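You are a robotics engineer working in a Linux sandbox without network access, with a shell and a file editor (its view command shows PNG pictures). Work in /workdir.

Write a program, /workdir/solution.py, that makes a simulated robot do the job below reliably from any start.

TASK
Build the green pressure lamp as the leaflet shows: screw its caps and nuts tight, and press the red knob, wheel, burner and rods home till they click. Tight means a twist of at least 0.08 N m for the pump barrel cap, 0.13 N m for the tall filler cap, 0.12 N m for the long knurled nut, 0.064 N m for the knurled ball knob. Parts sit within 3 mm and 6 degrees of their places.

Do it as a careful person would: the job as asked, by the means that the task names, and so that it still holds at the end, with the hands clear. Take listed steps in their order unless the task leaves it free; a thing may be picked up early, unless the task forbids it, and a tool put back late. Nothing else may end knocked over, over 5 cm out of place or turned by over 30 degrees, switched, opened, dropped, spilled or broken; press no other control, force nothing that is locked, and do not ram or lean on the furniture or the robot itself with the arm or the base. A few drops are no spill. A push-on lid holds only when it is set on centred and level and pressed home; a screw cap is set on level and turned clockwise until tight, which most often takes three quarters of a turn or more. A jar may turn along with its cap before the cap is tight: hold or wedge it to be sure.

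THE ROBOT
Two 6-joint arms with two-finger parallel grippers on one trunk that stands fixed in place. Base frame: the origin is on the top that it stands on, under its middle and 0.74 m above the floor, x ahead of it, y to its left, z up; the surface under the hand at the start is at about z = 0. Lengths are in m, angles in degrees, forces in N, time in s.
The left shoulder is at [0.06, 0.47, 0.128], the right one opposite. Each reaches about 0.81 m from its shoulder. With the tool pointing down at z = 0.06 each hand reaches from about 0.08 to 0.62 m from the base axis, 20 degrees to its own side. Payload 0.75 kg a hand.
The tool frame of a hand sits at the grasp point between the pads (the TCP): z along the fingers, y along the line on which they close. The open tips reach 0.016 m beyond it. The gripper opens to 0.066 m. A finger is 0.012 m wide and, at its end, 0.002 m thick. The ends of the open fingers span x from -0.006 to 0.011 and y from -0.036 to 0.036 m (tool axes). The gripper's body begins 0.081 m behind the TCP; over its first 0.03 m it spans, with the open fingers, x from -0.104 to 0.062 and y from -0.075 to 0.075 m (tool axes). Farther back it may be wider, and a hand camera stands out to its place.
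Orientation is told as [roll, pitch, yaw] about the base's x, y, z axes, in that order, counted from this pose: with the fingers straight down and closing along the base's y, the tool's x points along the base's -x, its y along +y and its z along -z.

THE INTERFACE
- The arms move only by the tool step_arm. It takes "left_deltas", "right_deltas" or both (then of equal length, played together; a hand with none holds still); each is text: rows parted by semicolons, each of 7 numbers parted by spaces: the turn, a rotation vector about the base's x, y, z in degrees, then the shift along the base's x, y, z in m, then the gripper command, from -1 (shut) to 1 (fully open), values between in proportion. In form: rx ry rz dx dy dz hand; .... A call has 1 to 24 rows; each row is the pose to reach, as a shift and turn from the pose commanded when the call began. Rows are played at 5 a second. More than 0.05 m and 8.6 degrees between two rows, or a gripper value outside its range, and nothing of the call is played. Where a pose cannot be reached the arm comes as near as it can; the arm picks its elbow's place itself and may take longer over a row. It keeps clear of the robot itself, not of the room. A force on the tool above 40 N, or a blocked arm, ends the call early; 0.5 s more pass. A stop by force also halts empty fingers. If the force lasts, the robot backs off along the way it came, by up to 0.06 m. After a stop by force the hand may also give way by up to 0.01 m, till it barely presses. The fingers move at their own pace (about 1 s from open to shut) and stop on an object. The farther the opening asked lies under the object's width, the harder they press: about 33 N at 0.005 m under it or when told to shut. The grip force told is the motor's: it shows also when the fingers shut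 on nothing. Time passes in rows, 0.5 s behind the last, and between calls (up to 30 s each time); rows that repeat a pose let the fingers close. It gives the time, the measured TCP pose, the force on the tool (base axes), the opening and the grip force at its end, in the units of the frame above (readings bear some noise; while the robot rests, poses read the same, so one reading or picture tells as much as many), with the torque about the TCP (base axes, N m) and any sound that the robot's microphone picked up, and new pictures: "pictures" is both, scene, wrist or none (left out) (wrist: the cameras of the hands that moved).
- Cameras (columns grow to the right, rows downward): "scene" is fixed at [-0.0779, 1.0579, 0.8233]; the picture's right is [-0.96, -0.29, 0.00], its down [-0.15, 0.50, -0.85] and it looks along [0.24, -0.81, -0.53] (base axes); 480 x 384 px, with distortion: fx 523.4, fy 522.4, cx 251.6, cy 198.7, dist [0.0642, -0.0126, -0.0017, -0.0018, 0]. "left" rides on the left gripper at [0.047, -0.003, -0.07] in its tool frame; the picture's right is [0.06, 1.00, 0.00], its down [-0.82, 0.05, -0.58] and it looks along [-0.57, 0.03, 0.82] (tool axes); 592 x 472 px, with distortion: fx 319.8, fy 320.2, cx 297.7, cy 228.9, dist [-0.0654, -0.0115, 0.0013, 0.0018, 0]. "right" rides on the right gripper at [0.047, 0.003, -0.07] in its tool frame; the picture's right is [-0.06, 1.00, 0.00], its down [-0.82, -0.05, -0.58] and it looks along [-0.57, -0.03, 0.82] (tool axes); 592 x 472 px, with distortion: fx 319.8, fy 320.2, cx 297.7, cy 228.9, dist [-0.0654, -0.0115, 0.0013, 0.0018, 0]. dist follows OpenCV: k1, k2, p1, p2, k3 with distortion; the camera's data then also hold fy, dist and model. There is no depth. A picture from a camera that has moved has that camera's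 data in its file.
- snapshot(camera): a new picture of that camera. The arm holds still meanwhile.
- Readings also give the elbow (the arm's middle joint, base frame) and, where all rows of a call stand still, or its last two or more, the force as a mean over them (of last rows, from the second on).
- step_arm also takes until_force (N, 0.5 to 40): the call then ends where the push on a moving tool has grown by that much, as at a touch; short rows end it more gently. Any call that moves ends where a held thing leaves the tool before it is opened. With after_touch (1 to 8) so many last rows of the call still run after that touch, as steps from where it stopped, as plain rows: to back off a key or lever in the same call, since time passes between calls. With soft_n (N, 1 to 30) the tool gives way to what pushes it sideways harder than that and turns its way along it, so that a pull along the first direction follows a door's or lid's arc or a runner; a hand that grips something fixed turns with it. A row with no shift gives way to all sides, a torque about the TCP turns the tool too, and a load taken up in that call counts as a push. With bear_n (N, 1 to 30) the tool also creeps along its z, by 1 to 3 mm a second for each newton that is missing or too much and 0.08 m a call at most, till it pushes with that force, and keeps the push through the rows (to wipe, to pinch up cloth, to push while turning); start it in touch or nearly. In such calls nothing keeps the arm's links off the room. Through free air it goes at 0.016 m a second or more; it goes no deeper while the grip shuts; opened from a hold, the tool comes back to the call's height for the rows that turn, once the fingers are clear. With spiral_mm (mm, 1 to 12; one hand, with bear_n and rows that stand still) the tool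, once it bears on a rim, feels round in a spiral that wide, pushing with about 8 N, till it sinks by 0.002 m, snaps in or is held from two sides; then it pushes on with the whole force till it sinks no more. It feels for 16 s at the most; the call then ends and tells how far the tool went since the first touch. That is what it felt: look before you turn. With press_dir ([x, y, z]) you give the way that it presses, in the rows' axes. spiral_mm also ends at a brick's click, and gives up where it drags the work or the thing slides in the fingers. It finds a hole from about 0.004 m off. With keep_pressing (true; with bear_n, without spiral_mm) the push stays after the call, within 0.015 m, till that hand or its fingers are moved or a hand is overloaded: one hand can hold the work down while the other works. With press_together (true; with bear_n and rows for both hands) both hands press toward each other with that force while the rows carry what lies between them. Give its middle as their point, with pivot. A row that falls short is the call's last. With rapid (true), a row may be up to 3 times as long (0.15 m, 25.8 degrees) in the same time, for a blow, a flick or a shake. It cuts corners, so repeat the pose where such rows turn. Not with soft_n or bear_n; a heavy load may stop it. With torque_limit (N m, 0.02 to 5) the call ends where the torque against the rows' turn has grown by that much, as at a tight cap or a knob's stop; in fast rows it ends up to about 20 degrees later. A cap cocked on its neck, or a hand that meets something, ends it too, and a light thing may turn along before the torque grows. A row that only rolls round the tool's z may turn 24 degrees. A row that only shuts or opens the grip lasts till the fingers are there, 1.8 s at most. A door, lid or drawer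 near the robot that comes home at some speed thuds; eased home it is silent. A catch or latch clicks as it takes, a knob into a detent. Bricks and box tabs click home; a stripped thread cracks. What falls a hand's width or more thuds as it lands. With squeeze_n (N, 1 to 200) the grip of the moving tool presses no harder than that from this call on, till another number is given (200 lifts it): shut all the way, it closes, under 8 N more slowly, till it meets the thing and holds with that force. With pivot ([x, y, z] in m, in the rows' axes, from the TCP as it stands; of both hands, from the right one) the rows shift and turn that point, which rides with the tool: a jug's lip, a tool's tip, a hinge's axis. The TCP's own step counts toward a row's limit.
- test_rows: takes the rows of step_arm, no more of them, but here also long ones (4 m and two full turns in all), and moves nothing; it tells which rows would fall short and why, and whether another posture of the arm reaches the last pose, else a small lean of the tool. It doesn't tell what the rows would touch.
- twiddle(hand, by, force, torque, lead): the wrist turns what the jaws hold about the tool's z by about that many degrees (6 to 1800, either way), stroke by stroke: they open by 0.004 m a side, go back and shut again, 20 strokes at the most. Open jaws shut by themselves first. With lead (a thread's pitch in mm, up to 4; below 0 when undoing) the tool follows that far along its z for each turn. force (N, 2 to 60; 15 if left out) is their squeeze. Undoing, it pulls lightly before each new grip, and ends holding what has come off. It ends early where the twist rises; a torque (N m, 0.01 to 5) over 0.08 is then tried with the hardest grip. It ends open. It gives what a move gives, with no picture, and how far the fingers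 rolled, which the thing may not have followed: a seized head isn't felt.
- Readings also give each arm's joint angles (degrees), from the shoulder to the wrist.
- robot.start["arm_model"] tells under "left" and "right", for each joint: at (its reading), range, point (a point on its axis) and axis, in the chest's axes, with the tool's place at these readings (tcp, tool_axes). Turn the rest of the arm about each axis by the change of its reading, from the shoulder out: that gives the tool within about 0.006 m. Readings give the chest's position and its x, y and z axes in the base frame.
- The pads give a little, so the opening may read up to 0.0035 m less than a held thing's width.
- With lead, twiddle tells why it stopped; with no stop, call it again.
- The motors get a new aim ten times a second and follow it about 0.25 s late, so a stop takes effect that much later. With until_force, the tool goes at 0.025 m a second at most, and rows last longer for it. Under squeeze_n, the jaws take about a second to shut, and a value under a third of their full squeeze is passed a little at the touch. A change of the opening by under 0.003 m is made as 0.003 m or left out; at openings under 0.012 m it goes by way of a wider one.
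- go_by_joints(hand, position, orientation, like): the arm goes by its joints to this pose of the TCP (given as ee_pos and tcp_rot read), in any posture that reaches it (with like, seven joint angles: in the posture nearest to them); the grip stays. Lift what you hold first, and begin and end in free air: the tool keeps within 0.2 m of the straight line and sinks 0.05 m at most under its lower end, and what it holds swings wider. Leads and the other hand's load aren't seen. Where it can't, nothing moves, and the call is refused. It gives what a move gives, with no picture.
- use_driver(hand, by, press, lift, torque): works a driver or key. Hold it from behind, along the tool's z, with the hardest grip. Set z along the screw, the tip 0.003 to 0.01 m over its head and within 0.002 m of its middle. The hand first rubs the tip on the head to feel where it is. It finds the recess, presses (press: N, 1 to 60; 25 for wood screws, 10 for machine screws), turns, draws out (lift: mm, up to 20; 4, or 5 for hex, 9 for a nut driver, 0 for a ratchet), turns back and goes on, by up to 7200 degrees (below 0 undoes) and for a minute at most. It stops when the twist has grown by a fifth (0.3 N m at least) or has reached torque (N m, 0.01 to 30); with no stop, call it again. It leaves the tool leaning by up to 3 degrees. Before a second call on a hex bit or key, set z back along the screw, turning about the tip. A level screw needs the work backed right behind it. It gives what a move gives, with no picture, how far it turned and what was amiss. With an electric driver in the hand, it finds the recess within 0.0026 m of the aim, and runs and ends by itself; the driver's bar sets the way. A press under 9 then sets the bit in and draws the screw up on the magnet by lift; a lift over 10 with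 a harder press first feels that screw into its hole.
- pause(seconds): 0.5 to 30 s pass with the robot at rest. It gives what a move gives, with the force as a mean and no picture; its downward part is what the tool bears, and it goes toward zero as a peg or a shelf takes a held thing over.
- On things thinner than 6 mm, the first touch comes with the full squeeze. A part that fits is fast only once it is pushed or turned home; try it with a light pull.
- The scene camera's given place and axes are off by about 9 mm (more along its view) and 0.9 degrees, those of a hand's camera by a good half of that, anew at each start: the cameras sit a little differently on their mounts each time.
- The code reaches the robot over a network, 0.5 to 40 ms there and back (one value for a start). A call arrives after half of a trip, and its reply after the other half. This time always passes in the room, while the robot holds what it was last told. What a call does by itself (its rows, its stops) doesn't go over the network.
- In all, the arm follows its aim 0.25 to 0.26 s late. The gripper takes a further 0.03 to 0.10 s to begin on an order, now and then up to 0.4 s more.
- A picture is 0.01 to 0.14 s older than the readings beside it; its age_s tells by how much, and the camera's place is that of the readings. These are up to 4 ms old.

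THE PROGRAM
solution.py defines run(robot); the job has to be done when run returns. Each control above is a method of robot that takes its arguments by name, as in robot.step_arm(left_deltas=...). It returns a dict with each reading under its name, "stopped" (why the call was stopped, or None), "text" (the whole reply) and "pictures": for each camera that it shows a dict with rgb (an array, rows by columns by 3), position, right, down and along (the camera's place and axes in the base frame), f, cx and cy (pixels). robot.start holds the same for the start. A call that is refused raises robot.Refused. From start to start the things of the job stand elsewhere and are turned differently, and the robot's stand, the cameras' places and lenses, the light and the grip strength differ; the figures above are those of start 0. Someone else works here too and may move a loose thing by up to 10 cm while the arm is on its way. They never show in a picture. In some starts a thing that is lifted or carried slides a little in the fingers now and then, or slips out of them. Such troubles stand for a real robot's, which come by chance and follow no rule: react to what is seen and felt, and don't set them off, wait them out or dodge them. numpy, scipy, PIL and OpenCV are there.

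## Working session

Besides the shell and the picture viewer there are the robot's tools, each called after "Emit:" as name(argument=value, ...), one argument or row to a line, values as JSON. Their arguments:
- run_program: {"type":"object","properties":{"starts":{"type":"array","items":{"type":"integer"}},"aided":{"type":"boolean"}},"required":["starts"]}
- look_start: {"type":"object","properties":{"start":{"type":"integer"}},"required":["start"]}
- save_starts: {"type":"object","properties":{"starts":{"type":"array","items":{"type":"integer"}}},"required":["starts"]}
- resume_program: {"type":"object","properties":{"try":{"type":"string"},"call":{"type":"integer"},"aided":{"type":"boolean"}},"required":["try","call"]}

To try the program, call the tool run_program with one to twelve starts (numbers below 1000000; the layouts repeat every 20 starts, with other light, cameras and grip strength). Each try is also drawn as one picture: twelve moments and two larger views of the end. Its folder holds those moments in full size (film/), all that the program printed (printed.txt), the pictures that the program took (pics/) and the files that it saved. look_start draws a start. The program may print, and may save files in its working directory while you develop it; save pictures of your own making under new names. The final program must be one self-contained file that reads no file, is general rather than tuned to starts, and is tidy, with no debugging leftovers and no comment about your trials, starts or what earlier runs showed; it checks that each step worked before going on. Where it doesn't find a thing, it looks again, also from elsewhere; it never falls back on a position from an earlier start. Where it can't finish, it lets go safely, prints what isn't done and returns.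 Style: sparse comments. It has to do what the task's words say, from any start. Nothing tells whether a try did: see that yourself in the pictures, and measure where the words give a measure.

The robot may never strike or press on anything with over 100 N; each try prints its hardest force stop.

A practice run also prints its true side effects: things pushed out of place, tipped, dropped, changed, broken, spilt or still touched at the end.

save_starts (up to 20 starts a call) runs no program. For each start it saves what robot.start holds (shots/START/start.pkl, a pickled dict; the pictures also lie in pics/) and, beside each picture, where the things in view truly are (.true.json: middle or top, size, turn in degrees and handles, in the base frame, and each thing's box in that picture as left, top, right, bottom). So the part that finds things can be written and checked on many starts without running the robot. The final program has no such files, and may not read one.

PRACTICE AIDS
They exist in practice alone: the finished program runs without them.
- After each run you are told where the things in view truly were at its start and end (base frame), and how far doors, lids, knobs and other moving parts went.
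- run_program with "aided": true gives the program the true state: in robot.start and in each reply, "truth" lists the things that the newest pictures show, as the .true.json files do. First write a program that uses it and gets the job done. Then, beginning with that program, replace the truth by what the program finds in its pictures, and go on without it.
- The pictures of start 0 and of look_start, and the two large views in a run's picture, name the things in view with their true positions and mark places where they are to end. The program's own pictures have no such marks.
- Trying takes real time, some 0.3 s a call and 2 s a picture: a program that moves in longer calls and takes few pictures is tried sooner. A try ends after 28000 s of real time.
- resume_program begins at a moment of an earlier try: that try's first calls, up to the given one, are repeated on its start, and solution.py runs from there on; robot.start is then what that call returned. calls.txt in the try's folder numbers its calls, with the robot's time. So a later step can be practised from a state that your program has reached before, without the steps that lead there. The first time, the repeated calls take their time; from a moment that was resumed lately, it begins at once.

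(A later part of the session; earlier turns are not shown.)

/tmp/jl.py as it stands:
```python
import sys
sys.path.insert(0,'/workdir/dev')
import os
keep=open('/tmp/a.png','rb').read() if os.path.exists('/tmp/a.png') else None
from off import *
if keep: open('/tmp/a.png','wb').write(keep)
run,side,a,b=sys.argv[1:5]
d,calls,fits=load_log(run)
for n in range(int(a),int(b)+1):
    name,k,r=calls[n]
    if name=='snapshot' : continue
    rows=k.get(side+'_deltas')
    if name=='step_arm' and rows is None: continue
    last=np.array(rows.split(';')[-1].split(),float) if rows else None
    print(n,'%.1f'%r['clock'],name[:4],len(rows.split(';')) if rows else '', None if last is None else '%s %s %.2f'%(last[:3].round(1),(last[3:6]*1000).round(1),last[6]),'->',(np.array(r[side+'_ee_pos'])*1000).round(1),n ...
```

```bash
cd /workdir/runs; for s in 84 89 103; do echo "== $s"; R=018 /tmp/seg $s ring | grep -vE " fit |creep" | cut -c1-170 | head -24; done
```

```text
== 84
1759/1664   plan ring left to tank (0.0 0.0 209.0|0.0 0.0 0.0) cost 6.5 = 1.8 + 4.7 lean 50 turn 15>285 [-63.  19.  74. -14.  37.  16.] total 6.5
1759/1664   watch 57 best 1.18 own 0.25 far 0.21 slope 38
1777/1687    at grasp (1.0 0.6 0.7|-0.2 -0.6 0.1)
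1778/1688    gripped opening 1.8 [ 2.7 -2.2  5.1]
1781/1690    observe ring True (105.0 329.8 54.3|-0.1 -0.4 1.7) local (13.3 52.2 14.6|15.4 -129.4 -7.5)
1785/1697    observe ring True (-6.0 -1.3 296.8|-0.1 0.9 -87.8) local (13.4 52.1 15.0|15.6 -129.2 -7.9)
1790/1700    observe ring True (-5.6 -0.4 292.3|0.1 -0.3 -87.0) local (13.4 52.1 15.0|15.6 -129.2 -7.9)
1794/1702    observe ring True (-5.7 0.6 286.1|-0.1 0.4 -87.3) local (13.4 52.1 14.8|15.4 -129.2 -7.7)
1798/1705    gate 0 (-6.4 0.1 283.6|-0.2 0.2 -87.3) off [-0.71 -0.08  1.21]
1800/1706    down (-6.3 -0.5 279.8|-0.2 0.2 -87.3) short 0.4 [ 4.  -8.6  2.5]
1815/1719    observe ring True (-6.9 -2.2 231.5|1.3 -0.1 -86.8) local (13.1 52.2 15.0|15.6 -129.0 -7.6)
1822/1723    observe ring True (-6.8 -2.4 228.2|0.5 0.1 -87.3) local (13.0 52.2 15.2|15.7 -128.9 -7.6)
1823/1724    gate 1 (-7.1 -2.5 227.3|0.3 0.1 -87.2) off [ 0.09 -0.06  2.18]
1826/1726    down (-6.5 -1.5 221.9|-0.1 0.2 -86.9) short 0.6 [ 4.4 -7.4  1.8]
1831/1729    observe ring True (-6.9 -1.1 219.5|0.2 -0.0 -82.9) local (-1.2 -1.1 207.2|0.3 -0.1 -85.7)
1834/1734   inspect ring [0.54] [800.] [0.27] best 0.54 lead 9.27 (-6.8 -1.4 219.9|0.2 0.2 -82.8)
1837/1738   inspect ring [0.5] [1592.] [0.23] best 0.50 lead 9.23 (-7.0 -1.1 219.4|0.2 -0.3 -82.9)
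1837/1738    spin ring 0 0.53 at0 0.47
1837/1738 TROUBLE no grasp serves for the ring 
1842/1747   inspect ring [0.54] [815.] [0.27] best 0.54 lead 9.27 (-6.9 -1.3 219.9|0.2 0.1 -82.9)
1845/1749   inspect ring [0.5] [1606.] [0.23] best 0.50 lead 9.23 (-7.0 -1.1 219.7|0.2 -0.2 -83.0)
1845/1749    spin ring 0 0.56 at0 0.50
1845/1749 TROUBLE no grasp serves for the ring 
1850/1758   inspect ring [0.54] [813.] [0.27] best 0.54 lead 9.27 (-6.9 -1.6 220.1|0.2 0.1 -83.0)
== 89
1745/1679   plan ring left to tank (0.0 0.0 209.0|0.0 0.0 0.0) cost 4.8 = 0.9 + 3.9 lean -30 turn 15>105 [ -61.   16.   71.  -20.   69. -141.] total 4.8
1745/1679   watch 55 best 0.95 own 0.13 far 0.21 slope 26
1761/1699    at grasp (-0.7 0.1 0.8|0.4 0.3 -0.2)
1762/1700    gripped opening 2.4 [ 2.7 -1.2  3.8]
1765/1702    observe ring True (111.1 329.7 57.3|-0.6 0.3 0.3) local (-2.2 -52.3 18.3|-19.6 148.7 -4.6)
1770/1711    observe ring True (0.6 3.3 297.4|8.5 -3.7 66.8) local (-8.2 -51.9 18.5|-18.2 140.9 -9.1)
1775/1714    observe ring True (0.0 -2.2 291.6|0.5 0.3 67.3) local (-8.4 -51.8 18.8|-18.1 140.8 -9.6)
1780/1716    observe ring True (-0.4 -1.3 287.5|0.3 -0.5 67.5) local (-8.4 -51.8 18.7|-18.1 140.7 -9.6)
1784/1720    gate 0 (-0.3 -2.1 285.1|0.0 -0.5 67.7) off [ 0.24 -0.03  1.63]
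1788/1722    down (-0.3 -2.2 280.9|-0.0 0.6 67.6) short 0.3 [ 4.5 -8.1  4. ]
1801/1733    observe ring True (-0.6 -3.0 231.3|0.3 0.4 66.8) local (-8.4 -51.8 18.7|-18.2 140.7 -9.4)
1806/1736    observe ring True (0.2 -2.3 227.9|-0.1 0.3 67.2) local (-8.4 -51.8 18.7|-18.3 140.6 -9.4)
1810/1739    gate 1 (-1.1 -2.6 226.4|-0.2 0.3 67.0) off [-0.63 -0.06  2.09]
1814/1742    down (-0.4 -3.2 222.4|-0.7 0.9 67.1) short 1.1 [ 4.4 -8.   2.6]
1819/1746    observe ring True (0.2 -3.6 219.6|0.3 -0.0 73.4) local (1.3 -1.0 207.4|0.2 -0.1 96.2)
1822/1749   inspect ring [0.46] [793.] [0.19] best 0.46 lead 9.19 (0.2 -3.5 219.6|0.3 -0.2 73.5)
1825/1755   inspect ring [0.48] [1562.] [0.21] best 0.48 lead 9.21 (0.2 -3.5 219.5|-0.1 0.1 73.4)
1825/1755    spin ring 0 0.49 at0 0.43
1825/1755 TROUBLE no grasp serves for the ring 
1830/1764   inspect ring [0.48] [792.] [0.21] best 0.48 lead 9.21 (0.1 -3.5 219.6|0.4 -0.3 76.5)
1833/1766   inspect ring [0.5] [1579.] [0.23] best 0.50 lead 9.23 (0.2 -3.6 219.6|-0.1 0.0 73.4)
1833/1766    spin ring 0 0.50 at0 0.44
1833/1766 TROUBLE no grasp serves for the ring 
1838/1774   inspect ring [0.49] [791.] [0.22] best 0.49 lead 9.22 (0.2 -3.4 219.7|0.3 -0.3 73.5)
== 103
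1598/1532   plan ring left to tank (0.0 0.0 209.0|0.0 0.0 0.0) cost 4.8 = 1.0 + 3.8 lean -30 turn 255>75 [ -57.   17.   70.  -29.   74. -121.] total 4.8
1598/1532   watch 63 best 1.00 own 0.19 far 0.21 slope 26
1613/1551    at grasp (-0.9 -0.1 2.1|-0.6 0.5 0.2)
1614/1552    gripped opening 2.3 [ 3.4 -2.7  7.8]
1617/1554    observe ring True (110.9 330.9 61.0|0.4 2.0 -2.9) local (1.0 -52.3 17.4|123.3 100.2 36.2)
1622/1564    observe ring True (-2.1 1.0 300.5|-1.0 -0.3 173.4) local (1.5 -52.5 16.7|123.4 100.7 37.1)
1627/1566    observe ring True (-3.3 1.6 291.2|0.6 0.5 173.2) local (1.5 -52.5 16.7|123.4 100.7 37.2)
1632/1568    observe ring True (-2.9 1.6 286.6|0.1 -0.6 174.1) local (1.5 -52.5 16.5|123.5 100.7 37.1)
1635/1571    gate 0 (-2.7 2.1 285.1|-0.3 -1.0 174.2) off [0.04 0.11 2.4 ]
1638/1573    down (-2.0 1.1 276.4|-0.2 -1.4 174.0) short -3.3 [  8.1 -11.3   5.5]
1651/1583    observe ring True (-2.2 0.8 232.1|0.4 0.6 173.6) local (1.5 -52.5 16.7|123.4 100.8 37.2)
1656/1586    observe ring True (-2.2 0.8 228.6|0.3 0.8 173.6) local (1.5 -52.5 16.7|123.5 100.8 37.2)
1660/1589    gate 1 (-2.3 1.2 226.5|0.5 0.9 173.7) off [-0.25  0.55  2.04]
1662/1590    down (-1.6 0.5 222.0|0.3 1.1 173.7) short 0.8 [ 5.4 -8.6  2.9]
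1667/1594    observe ring True (-1.2 0.8 212.8|-2.8 2.4 174.9) local (1.2 -1.2 200.6|3.2 -2.2 -178.8)
1670/1597   inspect ring [0.58] [812.] [0.31] best 0.58 lead 9.31 (-1.5 0.3 212.9|-2.7 2.5 174.8)
1675/1606   inspect ring [0.53] [1602.] [0.26] best 0.53 lead 9.26 (-1.2 0.8 212.4|-2.9 2.4 174.8)
1675/1606    spin ring 0 0.49 at0 0.43
1675/1606 TROUBLE no grasp serves for the ring 
1680/1615   inspect ring [0.57] [812.] [0.3] best 0.57 lead 9.30 (-1.5 0.3 212.8|-2.7 2.5 174.8)
1683/1616   inspect ring [0.53] [1611.] [0.26] best 0.53 lead 9.26 (-1.3 0.8 212.2|-3.0 2.4 174.8)
1683/1616    spin ring 0 0.53 at0 0.47
1683/1616 TROUBLE no grasp serves for the ring 
1688/1625   inspect ring [0.57] [811.] [0.3] best 0.57 lead 9.30 (-1.5 0.3 212.9|-2.7 2.4 174.9)
```

```bash
cd /workdir/dev; cat /tmp/tr.py | head -20; export OMP_NUM_THREADS=1; python /tmp/tr.py 018_start84 1765 1832 "top ring" "burner plate" | cut -c1-200; python /tmp/jl.py 018_start84 left 1820 1830 | cut -c1-190; python /tmp/tr.py 018_start89 1755 1820 "top ring" "burner plate" | cut -c1-200;  python /tmp/jl.py 018_start89 left 1808 1818 | cut -c1-190; grep -oE '"(rg|ro|gl)_[a-zA-Z0-9]*": [-0-9.]{1,6}' params.json | tr '\n' ' '
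```

```text
import sys
sys.path.insert(0,'/workdir/dev')
from off import *
run,a,b,*keys=sys.argv[1:]
d,calls,fits=load_log(run)
last={}
for n in range(int(a),int(b)+1):
    for x in calls[n][2].get('truth') or []:
        if any(k in x['name'] for k in keys) and calls[n][0]=='snapshot':
            s=(x['centre'],x.get('yaw'),x.get('tilt'))
            if last.get(x['name'])!=s: print(n,x['name'],*s)
            last[x['name']]=s
1766 burner plate [0.354, -0.08, 0.128] -87.0 0
1766 frame top ring [0.47, 0.25, 0.027] -90.0 0
1780 frame top ring [0.465, 0.25, 0.059] -84.0 1
1784 frame top ring [0.354, -0.081, 0.302] -174.0 1
1789 frame top ring [0.354, -0.08, 0.297] -173.0 0
1793 frame top ring [0.354, -0.079, 0.291] -173.0 0
1814 frame top ring [0.353, -0.082, 0.236] -173.0 1
1821 frame top ring [0.353, -0.082, 0.233] -173.0 0
1830 frame top ring [0.353, -0.081, 0.224] -173.0 0
1820 1722.8 step 1 [-0.  -0.1 -0.2] [-0.3 -0.1  0.1] -1.00 -> [306.1 -88.3 253.7] [ 63.4  19.8  72.3  13.9  38.4 -17.1] [ 2.6 -6.5  1.6] op 1.8 
1823 1723.9 step 1 [-0.2  0.2  0.1] [-0.3 -0.  -0.9] -1.00 -> [305.9 -88.4 252.9] [ 63.4  19.7  72.5  14.1  38.2 -17.1] [ 3.8 -7.9  1.9] op 1.8 
1824 1724.7 step 1 [-0.1  0.1  0.1] [ 0.1 -0.1 -2.3] -1.00 -> [306.  -88.7 253.5] [ 63.3  19.7  72.5  14.7  38.1 -17.5] [ 5.2 -7.5  2.6] op 1.8 
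1825 1725.4 step 1 [0.2 0.1 0.1] [-0.   0.4 -2.4] -1.00 -> [306.1 -88.9 252.2] [ 63.3  19.7  72.9  14.8  37.6 -17.7] [ 3.3 -6.9  1.4] op 1.8 
1826 1726.1 step 1 [0.2 0.1 0.1] [-0.1  0.6 -2.5] -1.00 -> [306.7 -87.6 247.8] [ 63.3  19.7  73.6  14.4  37.1 -17.1] [ 4.4 -7.4  1.8] op 1.8 
1827 1726.8 step 1 [ 0.3  0.  -0.1] [ 0.9 -3.5 -1.6] -1.00 -> [306.5 -87.2 247.8] [ 63.3  19.7  73.5  14.1  37.4 -16.8] [-2.6  6.5 -4.2] op 1.8 
1828 1727.8 step 1 [0. 0. 0.] [0. 0. 0.] -0.82 -> [306.1 -87.5 249.1] [ 63.3  19.7  73.2  14.3  37.6 -17.2] [-1.8  5.2 -3. ] op 5.3 
1829 1729.4 step 5 [-1.2 -0.6 -0.2] [-2.2  4.  45.6] -0.82 -> [305.1 -87.  279.4] [ 63.5  19.3  68.3  12.4  42.5 -15. ] [-0.7  1.5 -4.7] op 5.3 
1764 burner plate [0.31, -0.033, 0.128] -111.0 0
1764 frame top ring [0.421, 0.3, 0.062] -90.0 1
1769 frame top ring [0.31, -0.027, 0.302] -17.0 9
1774 frame top ring [0.31, -0.032, 0.296] -17.0 0
1779 frame top ring [0.309, -0.031, 0.292] -16.0 1
1800 frame top ring [0.309, -0.033, 0.236] -17.0 0
1805 frame top ring [0.31, -0.032, 0.232] -17.0 0
1818 frame top ring [0.31, -0.033, 0.224] -17.0 0
1808 1737.5 step 1 [-0.1  0.  -0.1] [-0.3 -0.3 -0.6] -1.00 -> [257.4 -19.2 247.1] [ 60.   11.6  80.1  26.1  57.1 134.6] [ 5.5 -9.6  2.9] op 1.6 
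1809 1738.2 step 1 [-0.  -0.   0.1] [ 0.8  0.1 -0.2] -1.00 -> [257.3 -19.1 246.9] [ 60.   11.6  80.1  26.2  57.1 134.5] [ 3.7 -6.9  1.1] op 1.6 
1810 1738.9 step 1 [-0.1 -0.   0.1] [ 0.9  0.1 -0.1] -1.00 -> [257.6 -19.2 247.1] [ 60.   11.6  80.2  26.1  57.  134.7] [ 5.8 -7.2  2.2] op 1.6 
1811 1739.7 step 1 [-0.  -0.   0.3] [ 0.7 -0.1 -2.4] -1.00 -> [258.  -19.1 245.6] [ 60.   11.5  80.5  26.1  56.6 134.7] [ 4.3 -8.5  1.1] op 1.6 
1812 1740.4 step 1 [-0.1 -0.1  0. ] [ 0.2 -0.2 -2.5] -1.00 -> [258.2 -18.9 243.4] [ 59.9  11.5  80.9  26.2  56.3 134.5] [ 4.7 -7.7  1.7] op 1.6 
1813 1741.1 step 1 [-0.1 -0.   0. ] [ 0.  -0.4 -1. ] -1.00 -> [258.4 -19.  243.3] [ 59.9  11.5  81.   26.2  56.1 134.5] [ 2.7 -4.9  1.3] op 1.6 
1814 1741.8 step 1 [-0.1  0.  -0. ] [-0.2 -0.2 -0.9] -1.00 -> [258.4 -19.7 243.1] [ 59.8  11.5  81.3  27.1  55.6 133.8] [ 4.4 -8.   2.6] op 1.6 
1815 1742.6 step 1 [ 0.4  0.4 -0.2] [ 0.7 -1.8 -3.1] -1.00 -> [258.9 -20.1 242.1] [ 59.8  11.5  81.7  27.2  55.1 133.6] [ 3.9 -6.2  1.8] op 1.6 
1816 1744.3 step 1 [0. 0. 0.] [0. 0. 0.] -0.82 -> [258.9 -20.  241.9] [ 59.8  11.5  81.7  27.2  55.1 133.6] [ 0.1 -1.1  0.7] op 5.4 
1817 1745.9 step 5 [-1.2 -0.7  0. ] [-2.1  3.6 43.4] -0.82 -> [258.1 -18.9 274.8] [ 59.7  11.3  75.6  25.5  60.9 136.7] [-0.9 -0.8 -4.7] op 5.4 
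"gl_R": 49.2 "gl_h": 99.0 "gl_r": 46.51 "rg_R": 66.94 "rg_Ri": 50.79 "rg_Ro": 52.88 "rg_h": 9.79 "rg_r": 3.3 "rg_t": 2.71 "ro_R": 5.16 "ro_h": 94.06 "ro_r": 2.95 "ro_r2": 2.36 "ro_t": 0.74 "ro_z0": 82.1 "ro_z1": 84.97 "ro_z2": 90.9 "ro_zc": 78.65 
```

```bash
cd /workdir/dev; sed -n '/^def polish/,/^def attitudes/p;/^def enough/,$p' p6_find.py; grep -n "^def " p6_find.py
```

```text
def polish(thing, views, known, S):
    """Fits one part to several pictures; returns the share of its edges that matched, and their number."""
    start, hits = thing.local, np.zeros(0)
    for reach in (9, 4, 3):
        seen = [(view, Edges(view, [thing], [thing, *known, *view.hands], 3.5)) for view in views]
        seen = [(view, edges) for view, edges in seen if len(edges.P)]
        if not seen:
            return 0.0, 0
        centre = apply(thing.T, thing.cloud.mean(0))
        J = np.vstack([np.c_[e.push, np.cross(e.P - centre, e.push)] for _, e in seen])
        offsets, merit = (np.vstack(v) for v in zip(*[crossings(view, e, reach) for view, e in seen]))
        L = lever(centre - thing.T[:3, 3])
        z0 = np.linalg.solve(L, gap(thing.local, start))
        d, _, _, hits = match(J, offsets, merit, S, z0, explore(J, offsets, merit, S, reach) if reach > 4 else np.zeros(6))
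        thing.local = nudge(thing.local, L @ d)
    return hits.mean(), len(hits)


def attitudes(part, fallen):
def enough(part):
    """The share of a part's edges that has to match. Any straight edge looks much like a thin part that lies."""
    if part.name in LARGE:
        return 0.33 if part.name == 'burner' else 0.45
    return 0.55 if part.sizes.max() > 30 * MM and abs(part.T[2, 2]) < 0.3 else 0.45


def find(world, zones, views, fallen=False, extra=()):
    """Enters the parts that the pictures show in their zones; the best match has first claim to a spot."""
    known, options = list(world.things.values()), []
    charts = [Chart(view, known) for view in views if view.placed]
    for name, zone in zones.items() if charts else ():
        middle = np.r_[np.mean(zone, 0) * MM, 0]
        near = sorted(charts, key=lambda chart: norm(chart.view.T[:3, 3] + 0.2 * chart.view.T[:3, 2] - middle))
        likely = [*extra, HOMES[name]] if name in HOMES else extra
        for share, count, T in candidates(world.kit[name], near[:4 if name in LARGE or fallen else 9], known, zone,
                                          fallen, likely):
            merit = share * count / (count + 6) - enough(world.kit[name].at(T))
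            options.append((merit + 0.015 * (T[2, 2] - 1) * fallen, name, T))
    say('  find', ' '.join('%s %.2f %s' % (name, merit, pose(T)) for merit, name, T in sorted(options, key=lambda o: -o[0])[:3]))  #D
    for merit, name, T in sorted(options, key=lambda option: -option[0]):
        others = cKDTree(np.vstack([apply(t.T, t.cloud) for t in world.things.values()][1:]))
        crowded = (others.query(apply(T, world.kit[name].outline))[0] < 3 * MM).mean() > (0.5 if fallen else 0.2)
        if merit > 0 and name not in world.things and not crowded:
            world.put(name, T, spread(1, 3))


def track(views, part, near, far):
    """Fits one part to pictures. It is taken to have moved far only where that explains them clearly better.
    Returns whether it was seen."""
    world, need = views[0].arm.world, enough(part)
    before = world.save()
    best, most = before, max(need - 0.15, 0.26)
    for cov, handicap in ((near, 0.0), (0.2 * far, 0.08), (far, 0.13)):
        world.load(before)
        world.blur(part, cov)
        share = world.fit(views, world.stack(part)) - handicap
        if share > most:
            best, most = world.save(), share
        if most > need + 0.15:
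            break
    world.load(best)
    return best is not before


def spin(views, part, limit):
    """Turns a part about its axis, with all that stands on it, to where it clearly best matches the pictures."""
    world, start, scores = views[0].arm.world, part.local, {}
    for angle in range(-limit, limit + 1, 2):
        part.local, hits = start @ spot(0, 0, 0, angle), []
        for view in views:
            edges = Edges(view, world.stack(part), [*world.things.values(), *view.hands], 4.0)
            turning = np.abs((np.cross(part.T[:3, 2], edges.P - part.T[:3, 3]) * edges.push).sum(1)) > 0.15 / DEG
            if turning.any():
                offsets, merit = crossings(view, edges, 4)
                hits += list((merit * np.exp(-0.5 * (offsets / 1.5) ** 2)).max(1)[turning])
        scores[angle] = sum(hits) / (len(hits) + 15) + 0.06 * (angle == 0)
    part.local = start @ spot(0, 0, 0, max(scores, key=scores.get))
    say('   spin', part.name, max(scores, key=scores.get), '%.2f at0 %.2f' % (max(scores.values()), scores[0] - 0.06))  #D
59:def square(half, pitch):
64:def lock(world, view, half):
76:def polish(thing, views, known, S):
94:def attitudes(part, fallen):
109:def candidates(part, charts, known, zone, fallen, extra=()):
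146:def enough(part):
153:def find(world, zones, views, fallen=False, extra=()):
173:def track(views, part, near, far):
191:def spin(views, part, limit):
```

```bash
cd /workdir/runs; R=018 /tmp/seg 93 "filler cap" | grep -vE " fit |creep|turn True" | cut -c1-170 | tail -32; R=018 /tmp/seg 93 collar | grep -vE " fit |creep" | cut -c1-170 | head -24
```

```text
568/570   hold left cost 3.7 lean 4 turn 278 angle 180 [-56.18  38.15  55.81   2.95  83.81 -97.79]
568/570   hold right cost 8.7 lean 12 turn 218 angle 60 [ 60.13  41.57  49.7   -3.61  76.5  -36.28]
568/570   watch 51 best 3.04 own 0.23 far 0.25 slope 14
588/595    at grasp (-0.5 0.7 2.2|0.8 0.2 0.2)
590/597    gripped opening 30.4 [-0.2  0.4 -1.4]
595/602    observe filler cap True (5.3 57.2 85.2|0.3 0.7 -65.1) local (-0.1 57.9 73.0|0.4 0.6 -61.2)
595/602    stroke False borne 0.00 (-0.1 57.9 73.0|0.4 0.6 -61.2) tank (1.2 -0.6 12.3|-0.0 0.1 -3.9) [(24.0, 0.096)]
601/608    gripped opening 30.4 [ 4.3 -5.7  3.3]
606/614    observe filler cap True (4.1 57.8 84.5|0.9 0.4 -65.0) local (-0.0 58.0 72.2|0.9 0.4 -61.2)
606/614    stroke False borne 0.00 (-0.0 58.0 72.2|0.9 0.4 -61.2) tank (0.1 -0.1 12.3|-0.0 0.1 -3.8) [(-157.0, 0.095)]
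612/621    gripped opening 30.4 [ 4.4 -5.4  2. ]
617/627    observe filler cap True (3.7 58.9 83.9|1.4 0.1 -64.5) local (0.2 58.2 71.6|1.4 -0.0 -61.3)
617/627    stroke False borne 0.00 (0.2 58.2 71.6|1.4 -0.0 -61.3) tank (0.0 0.8 12.3|-0.0 0.1 -3.3) [(22.0, 0.094)]
622/633    gripped opening 30.1 [ 4.3 -6.4  3.1]
627/638    observe filler cap True (3.0 59.8 83.1|1.6 -0.6 -64.2) local (0.4 58.1 70.9|1.7 -0.7 -61.5)
627/638    stroke False borne 0.00 (0.4 58.1 70.9|1.7 -0.7 -61.5) tank (-0.4 1.7 12.3|-0.0 0.1 -2.7) [(-162.0, 0.094)]
630/642    gripped opening 30.1 [-0.2  1.  -0.6]
635/648    observe filler cap True (5.4 59.1 82.4|1.8 -0.7 -65.0) local (0.6 58.2 70.2|1.9 -0.7 -61.4)
635/648    stroke False borne 0.00 (0.6 58.2 70.2|1.9 -0.7 -61.4) tank (1.0 1.0 12.3|-0.0 0.1 -3.7) [(10.0, 0.093)]
641/655    gripped opening 29.8 [ 1.5 -1.   0.3]
648/669    observe filler cap True (3.6 60.7 81.5|1.6 -0.4 -63.9) local (0.4 58.2 69.3|1.7 -0.4 -61.4)
648/669    stroke False borne 0.00 (0.4 58.2 69.3|1.7 -0.4 -61.4) tank (0.5 2.5 12.3|-0.0 0.1 -2.6) [(-141.0, 0.092)]
653/675    gripped opening 29.8 [ 4.6 -5.8  2.2]
654/677    >> step_arm stopped in row 7 (left hand): the torque grew by the amount asked; the commanded pose is now the measured one stopped in row 7 (left hand): the tor
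654/677      turn False 21.0 21.0 [ 2.81 60.27 95.3 ] [-0.1  0.4  0. ] twist -0.22 lag -0.05 op 29.4 [(-161.0, 0.092)]
670/688    spin tank 0 0.51 at0 0.45
670/688    observe filler cap True (3.7 58.4 81.0|0.7 -0.3 -68.6) local (0.6 58.1 68.8|0.7 -0.3 -61.2)
670/688    stroke True borne 0.26 (0.6 58.1 68.8|0.7 -0.3 -61.2) tank (-4.5 0.9 12.3|-0.0 0.1 -7.4) [(-170.0, 0.094)]
673/691    spin tank 0 0.12 at0 0.06
673/691    observe filler cap False (3.7 58.4 81.0|0.7 -0.3 -68.6) local (0.6 58.1 68.8|0.7 -0.3 -61.2)
673/691 RESULT filler cap True 173s (0.6 58.1 68.8|0.7 -0.3 -61.2) []
673/691 CHECKPOINT filler cap
673/691   plan collar left to tank (0.0 0.0 64.0|0.0 0.0 0.0) cost 2.2 = 0.9 + 1.3 lean 30 turn 240>315 [-57.  27.  77.   7.  47.  -6.] total 2.2
673/691   watch 53 best 1.30 own 0.20 far 0.20 slope 38
689/714    at grasp (1.4 -0.6 2.1|0.4 0.5 -0.1)
690/715    gripped opening 2.9 [-1.8  2.4  3.7]
693/717    observe collar True (-91.2 163.4 48.2|-0.2 0.5 -0.3) local (21.9 -38.2 40.8|-139.6 -81.0 36.8)
697/723    observe collar True (-6.0 2.4 152.4|0.7 0.0 67.6) local (21.8 -38.2 40.6|-139.5 -80.9 36.7)
702/725    observe collar True (-2.2 0.2 147.1|0.4 0.3 67.6) local (21.8 -38.2 40.5|-139.6 -81.0 36.6)
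707/728    observe collar True (-3.1 -0.2 142.8|-0.2 0.2 67.6) local (21.7 -38.2 40.5|-139.6 -81.0 36.5)
711/731    gate 0 (-2.3 -0.1 139.6|-0.4 -0.4 68.0) off [0.33 0.21 1.36]
714/733    down (-3.0 -0.5 134.9|-0.5 -0.1 68.5) short -0.3 [ 4.4 -5.6 -1. ]
725/740    observe collar True (-2.5 0.4 112.7|-1.6 -0.5 69.1) local (21.7 -38.2 40.4|-139.7 -81.1 36.5)
730/744    observe collar True (7.3 11.5 108.5|-0.9 0.2 69.5) local (21.3 -38.3 40.4|-139.7 -81.1 35.9)
733/746    gate 1 (5.5 11.5 106.3|-0.7 0.7 69.4) off [ 0.18 -0.13  2.03]
738/752    down (7.7 10.2 83.7|-2.7 0.2 69.8) short 7.5 [-2.9  6.2 11.1]
742/755    observe collar True (4.7 10.9 111.5|-0.1 0.8 69.4) local (23.1 -38.4 38.7|-138.0 -80.1 38.6)
746/759    gate 1 (6.4 11.9 112.4|-3.3 0.1 69.6) off [ 1.52 -0.92  8.1 ]
750/763    down (7.9 11.0 107.3|-1.8 -0.4 69.6) short 31.0 [ 4.1 -2.  17.8]
754/765    observe collar True (4.7 16.3 110.8|5.2 0.6 71.4) local (27.0 -38.5 33.9|-134.6 -75.0 45.6)
758/769    gate 1 (6.2 12.4 112.2|-1.8 0.4 71.4) off [ 1.71 -1.18  7.92]
761/772    down (6.6 11.5 109.7|-2.3 0.4 71.5) short 33.5 [ 2.1  2.7 17. ]
765/774    observe collar True (4.5 13.4 111.1|1.8 1.7 72.2) local (28.7 -38.8 30.7|-132.0 -72.1 49.3)
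769/777    gate 1 (4.8 14.7 111.5|-0.3 0.4 72.0) off [ 0.37 -0.52  7.26]
772/780    down (5.8 15.8 112.6|-2.7 0.2 71.7) short 36.3 [ 3.4 -6.4 17.7]
776/782    observe collar True (5.4 13.7 113.7|-3.1 1.6 71.5) local (28.3 -39.3 30.0|-131.3 -71.7 48.6)
```

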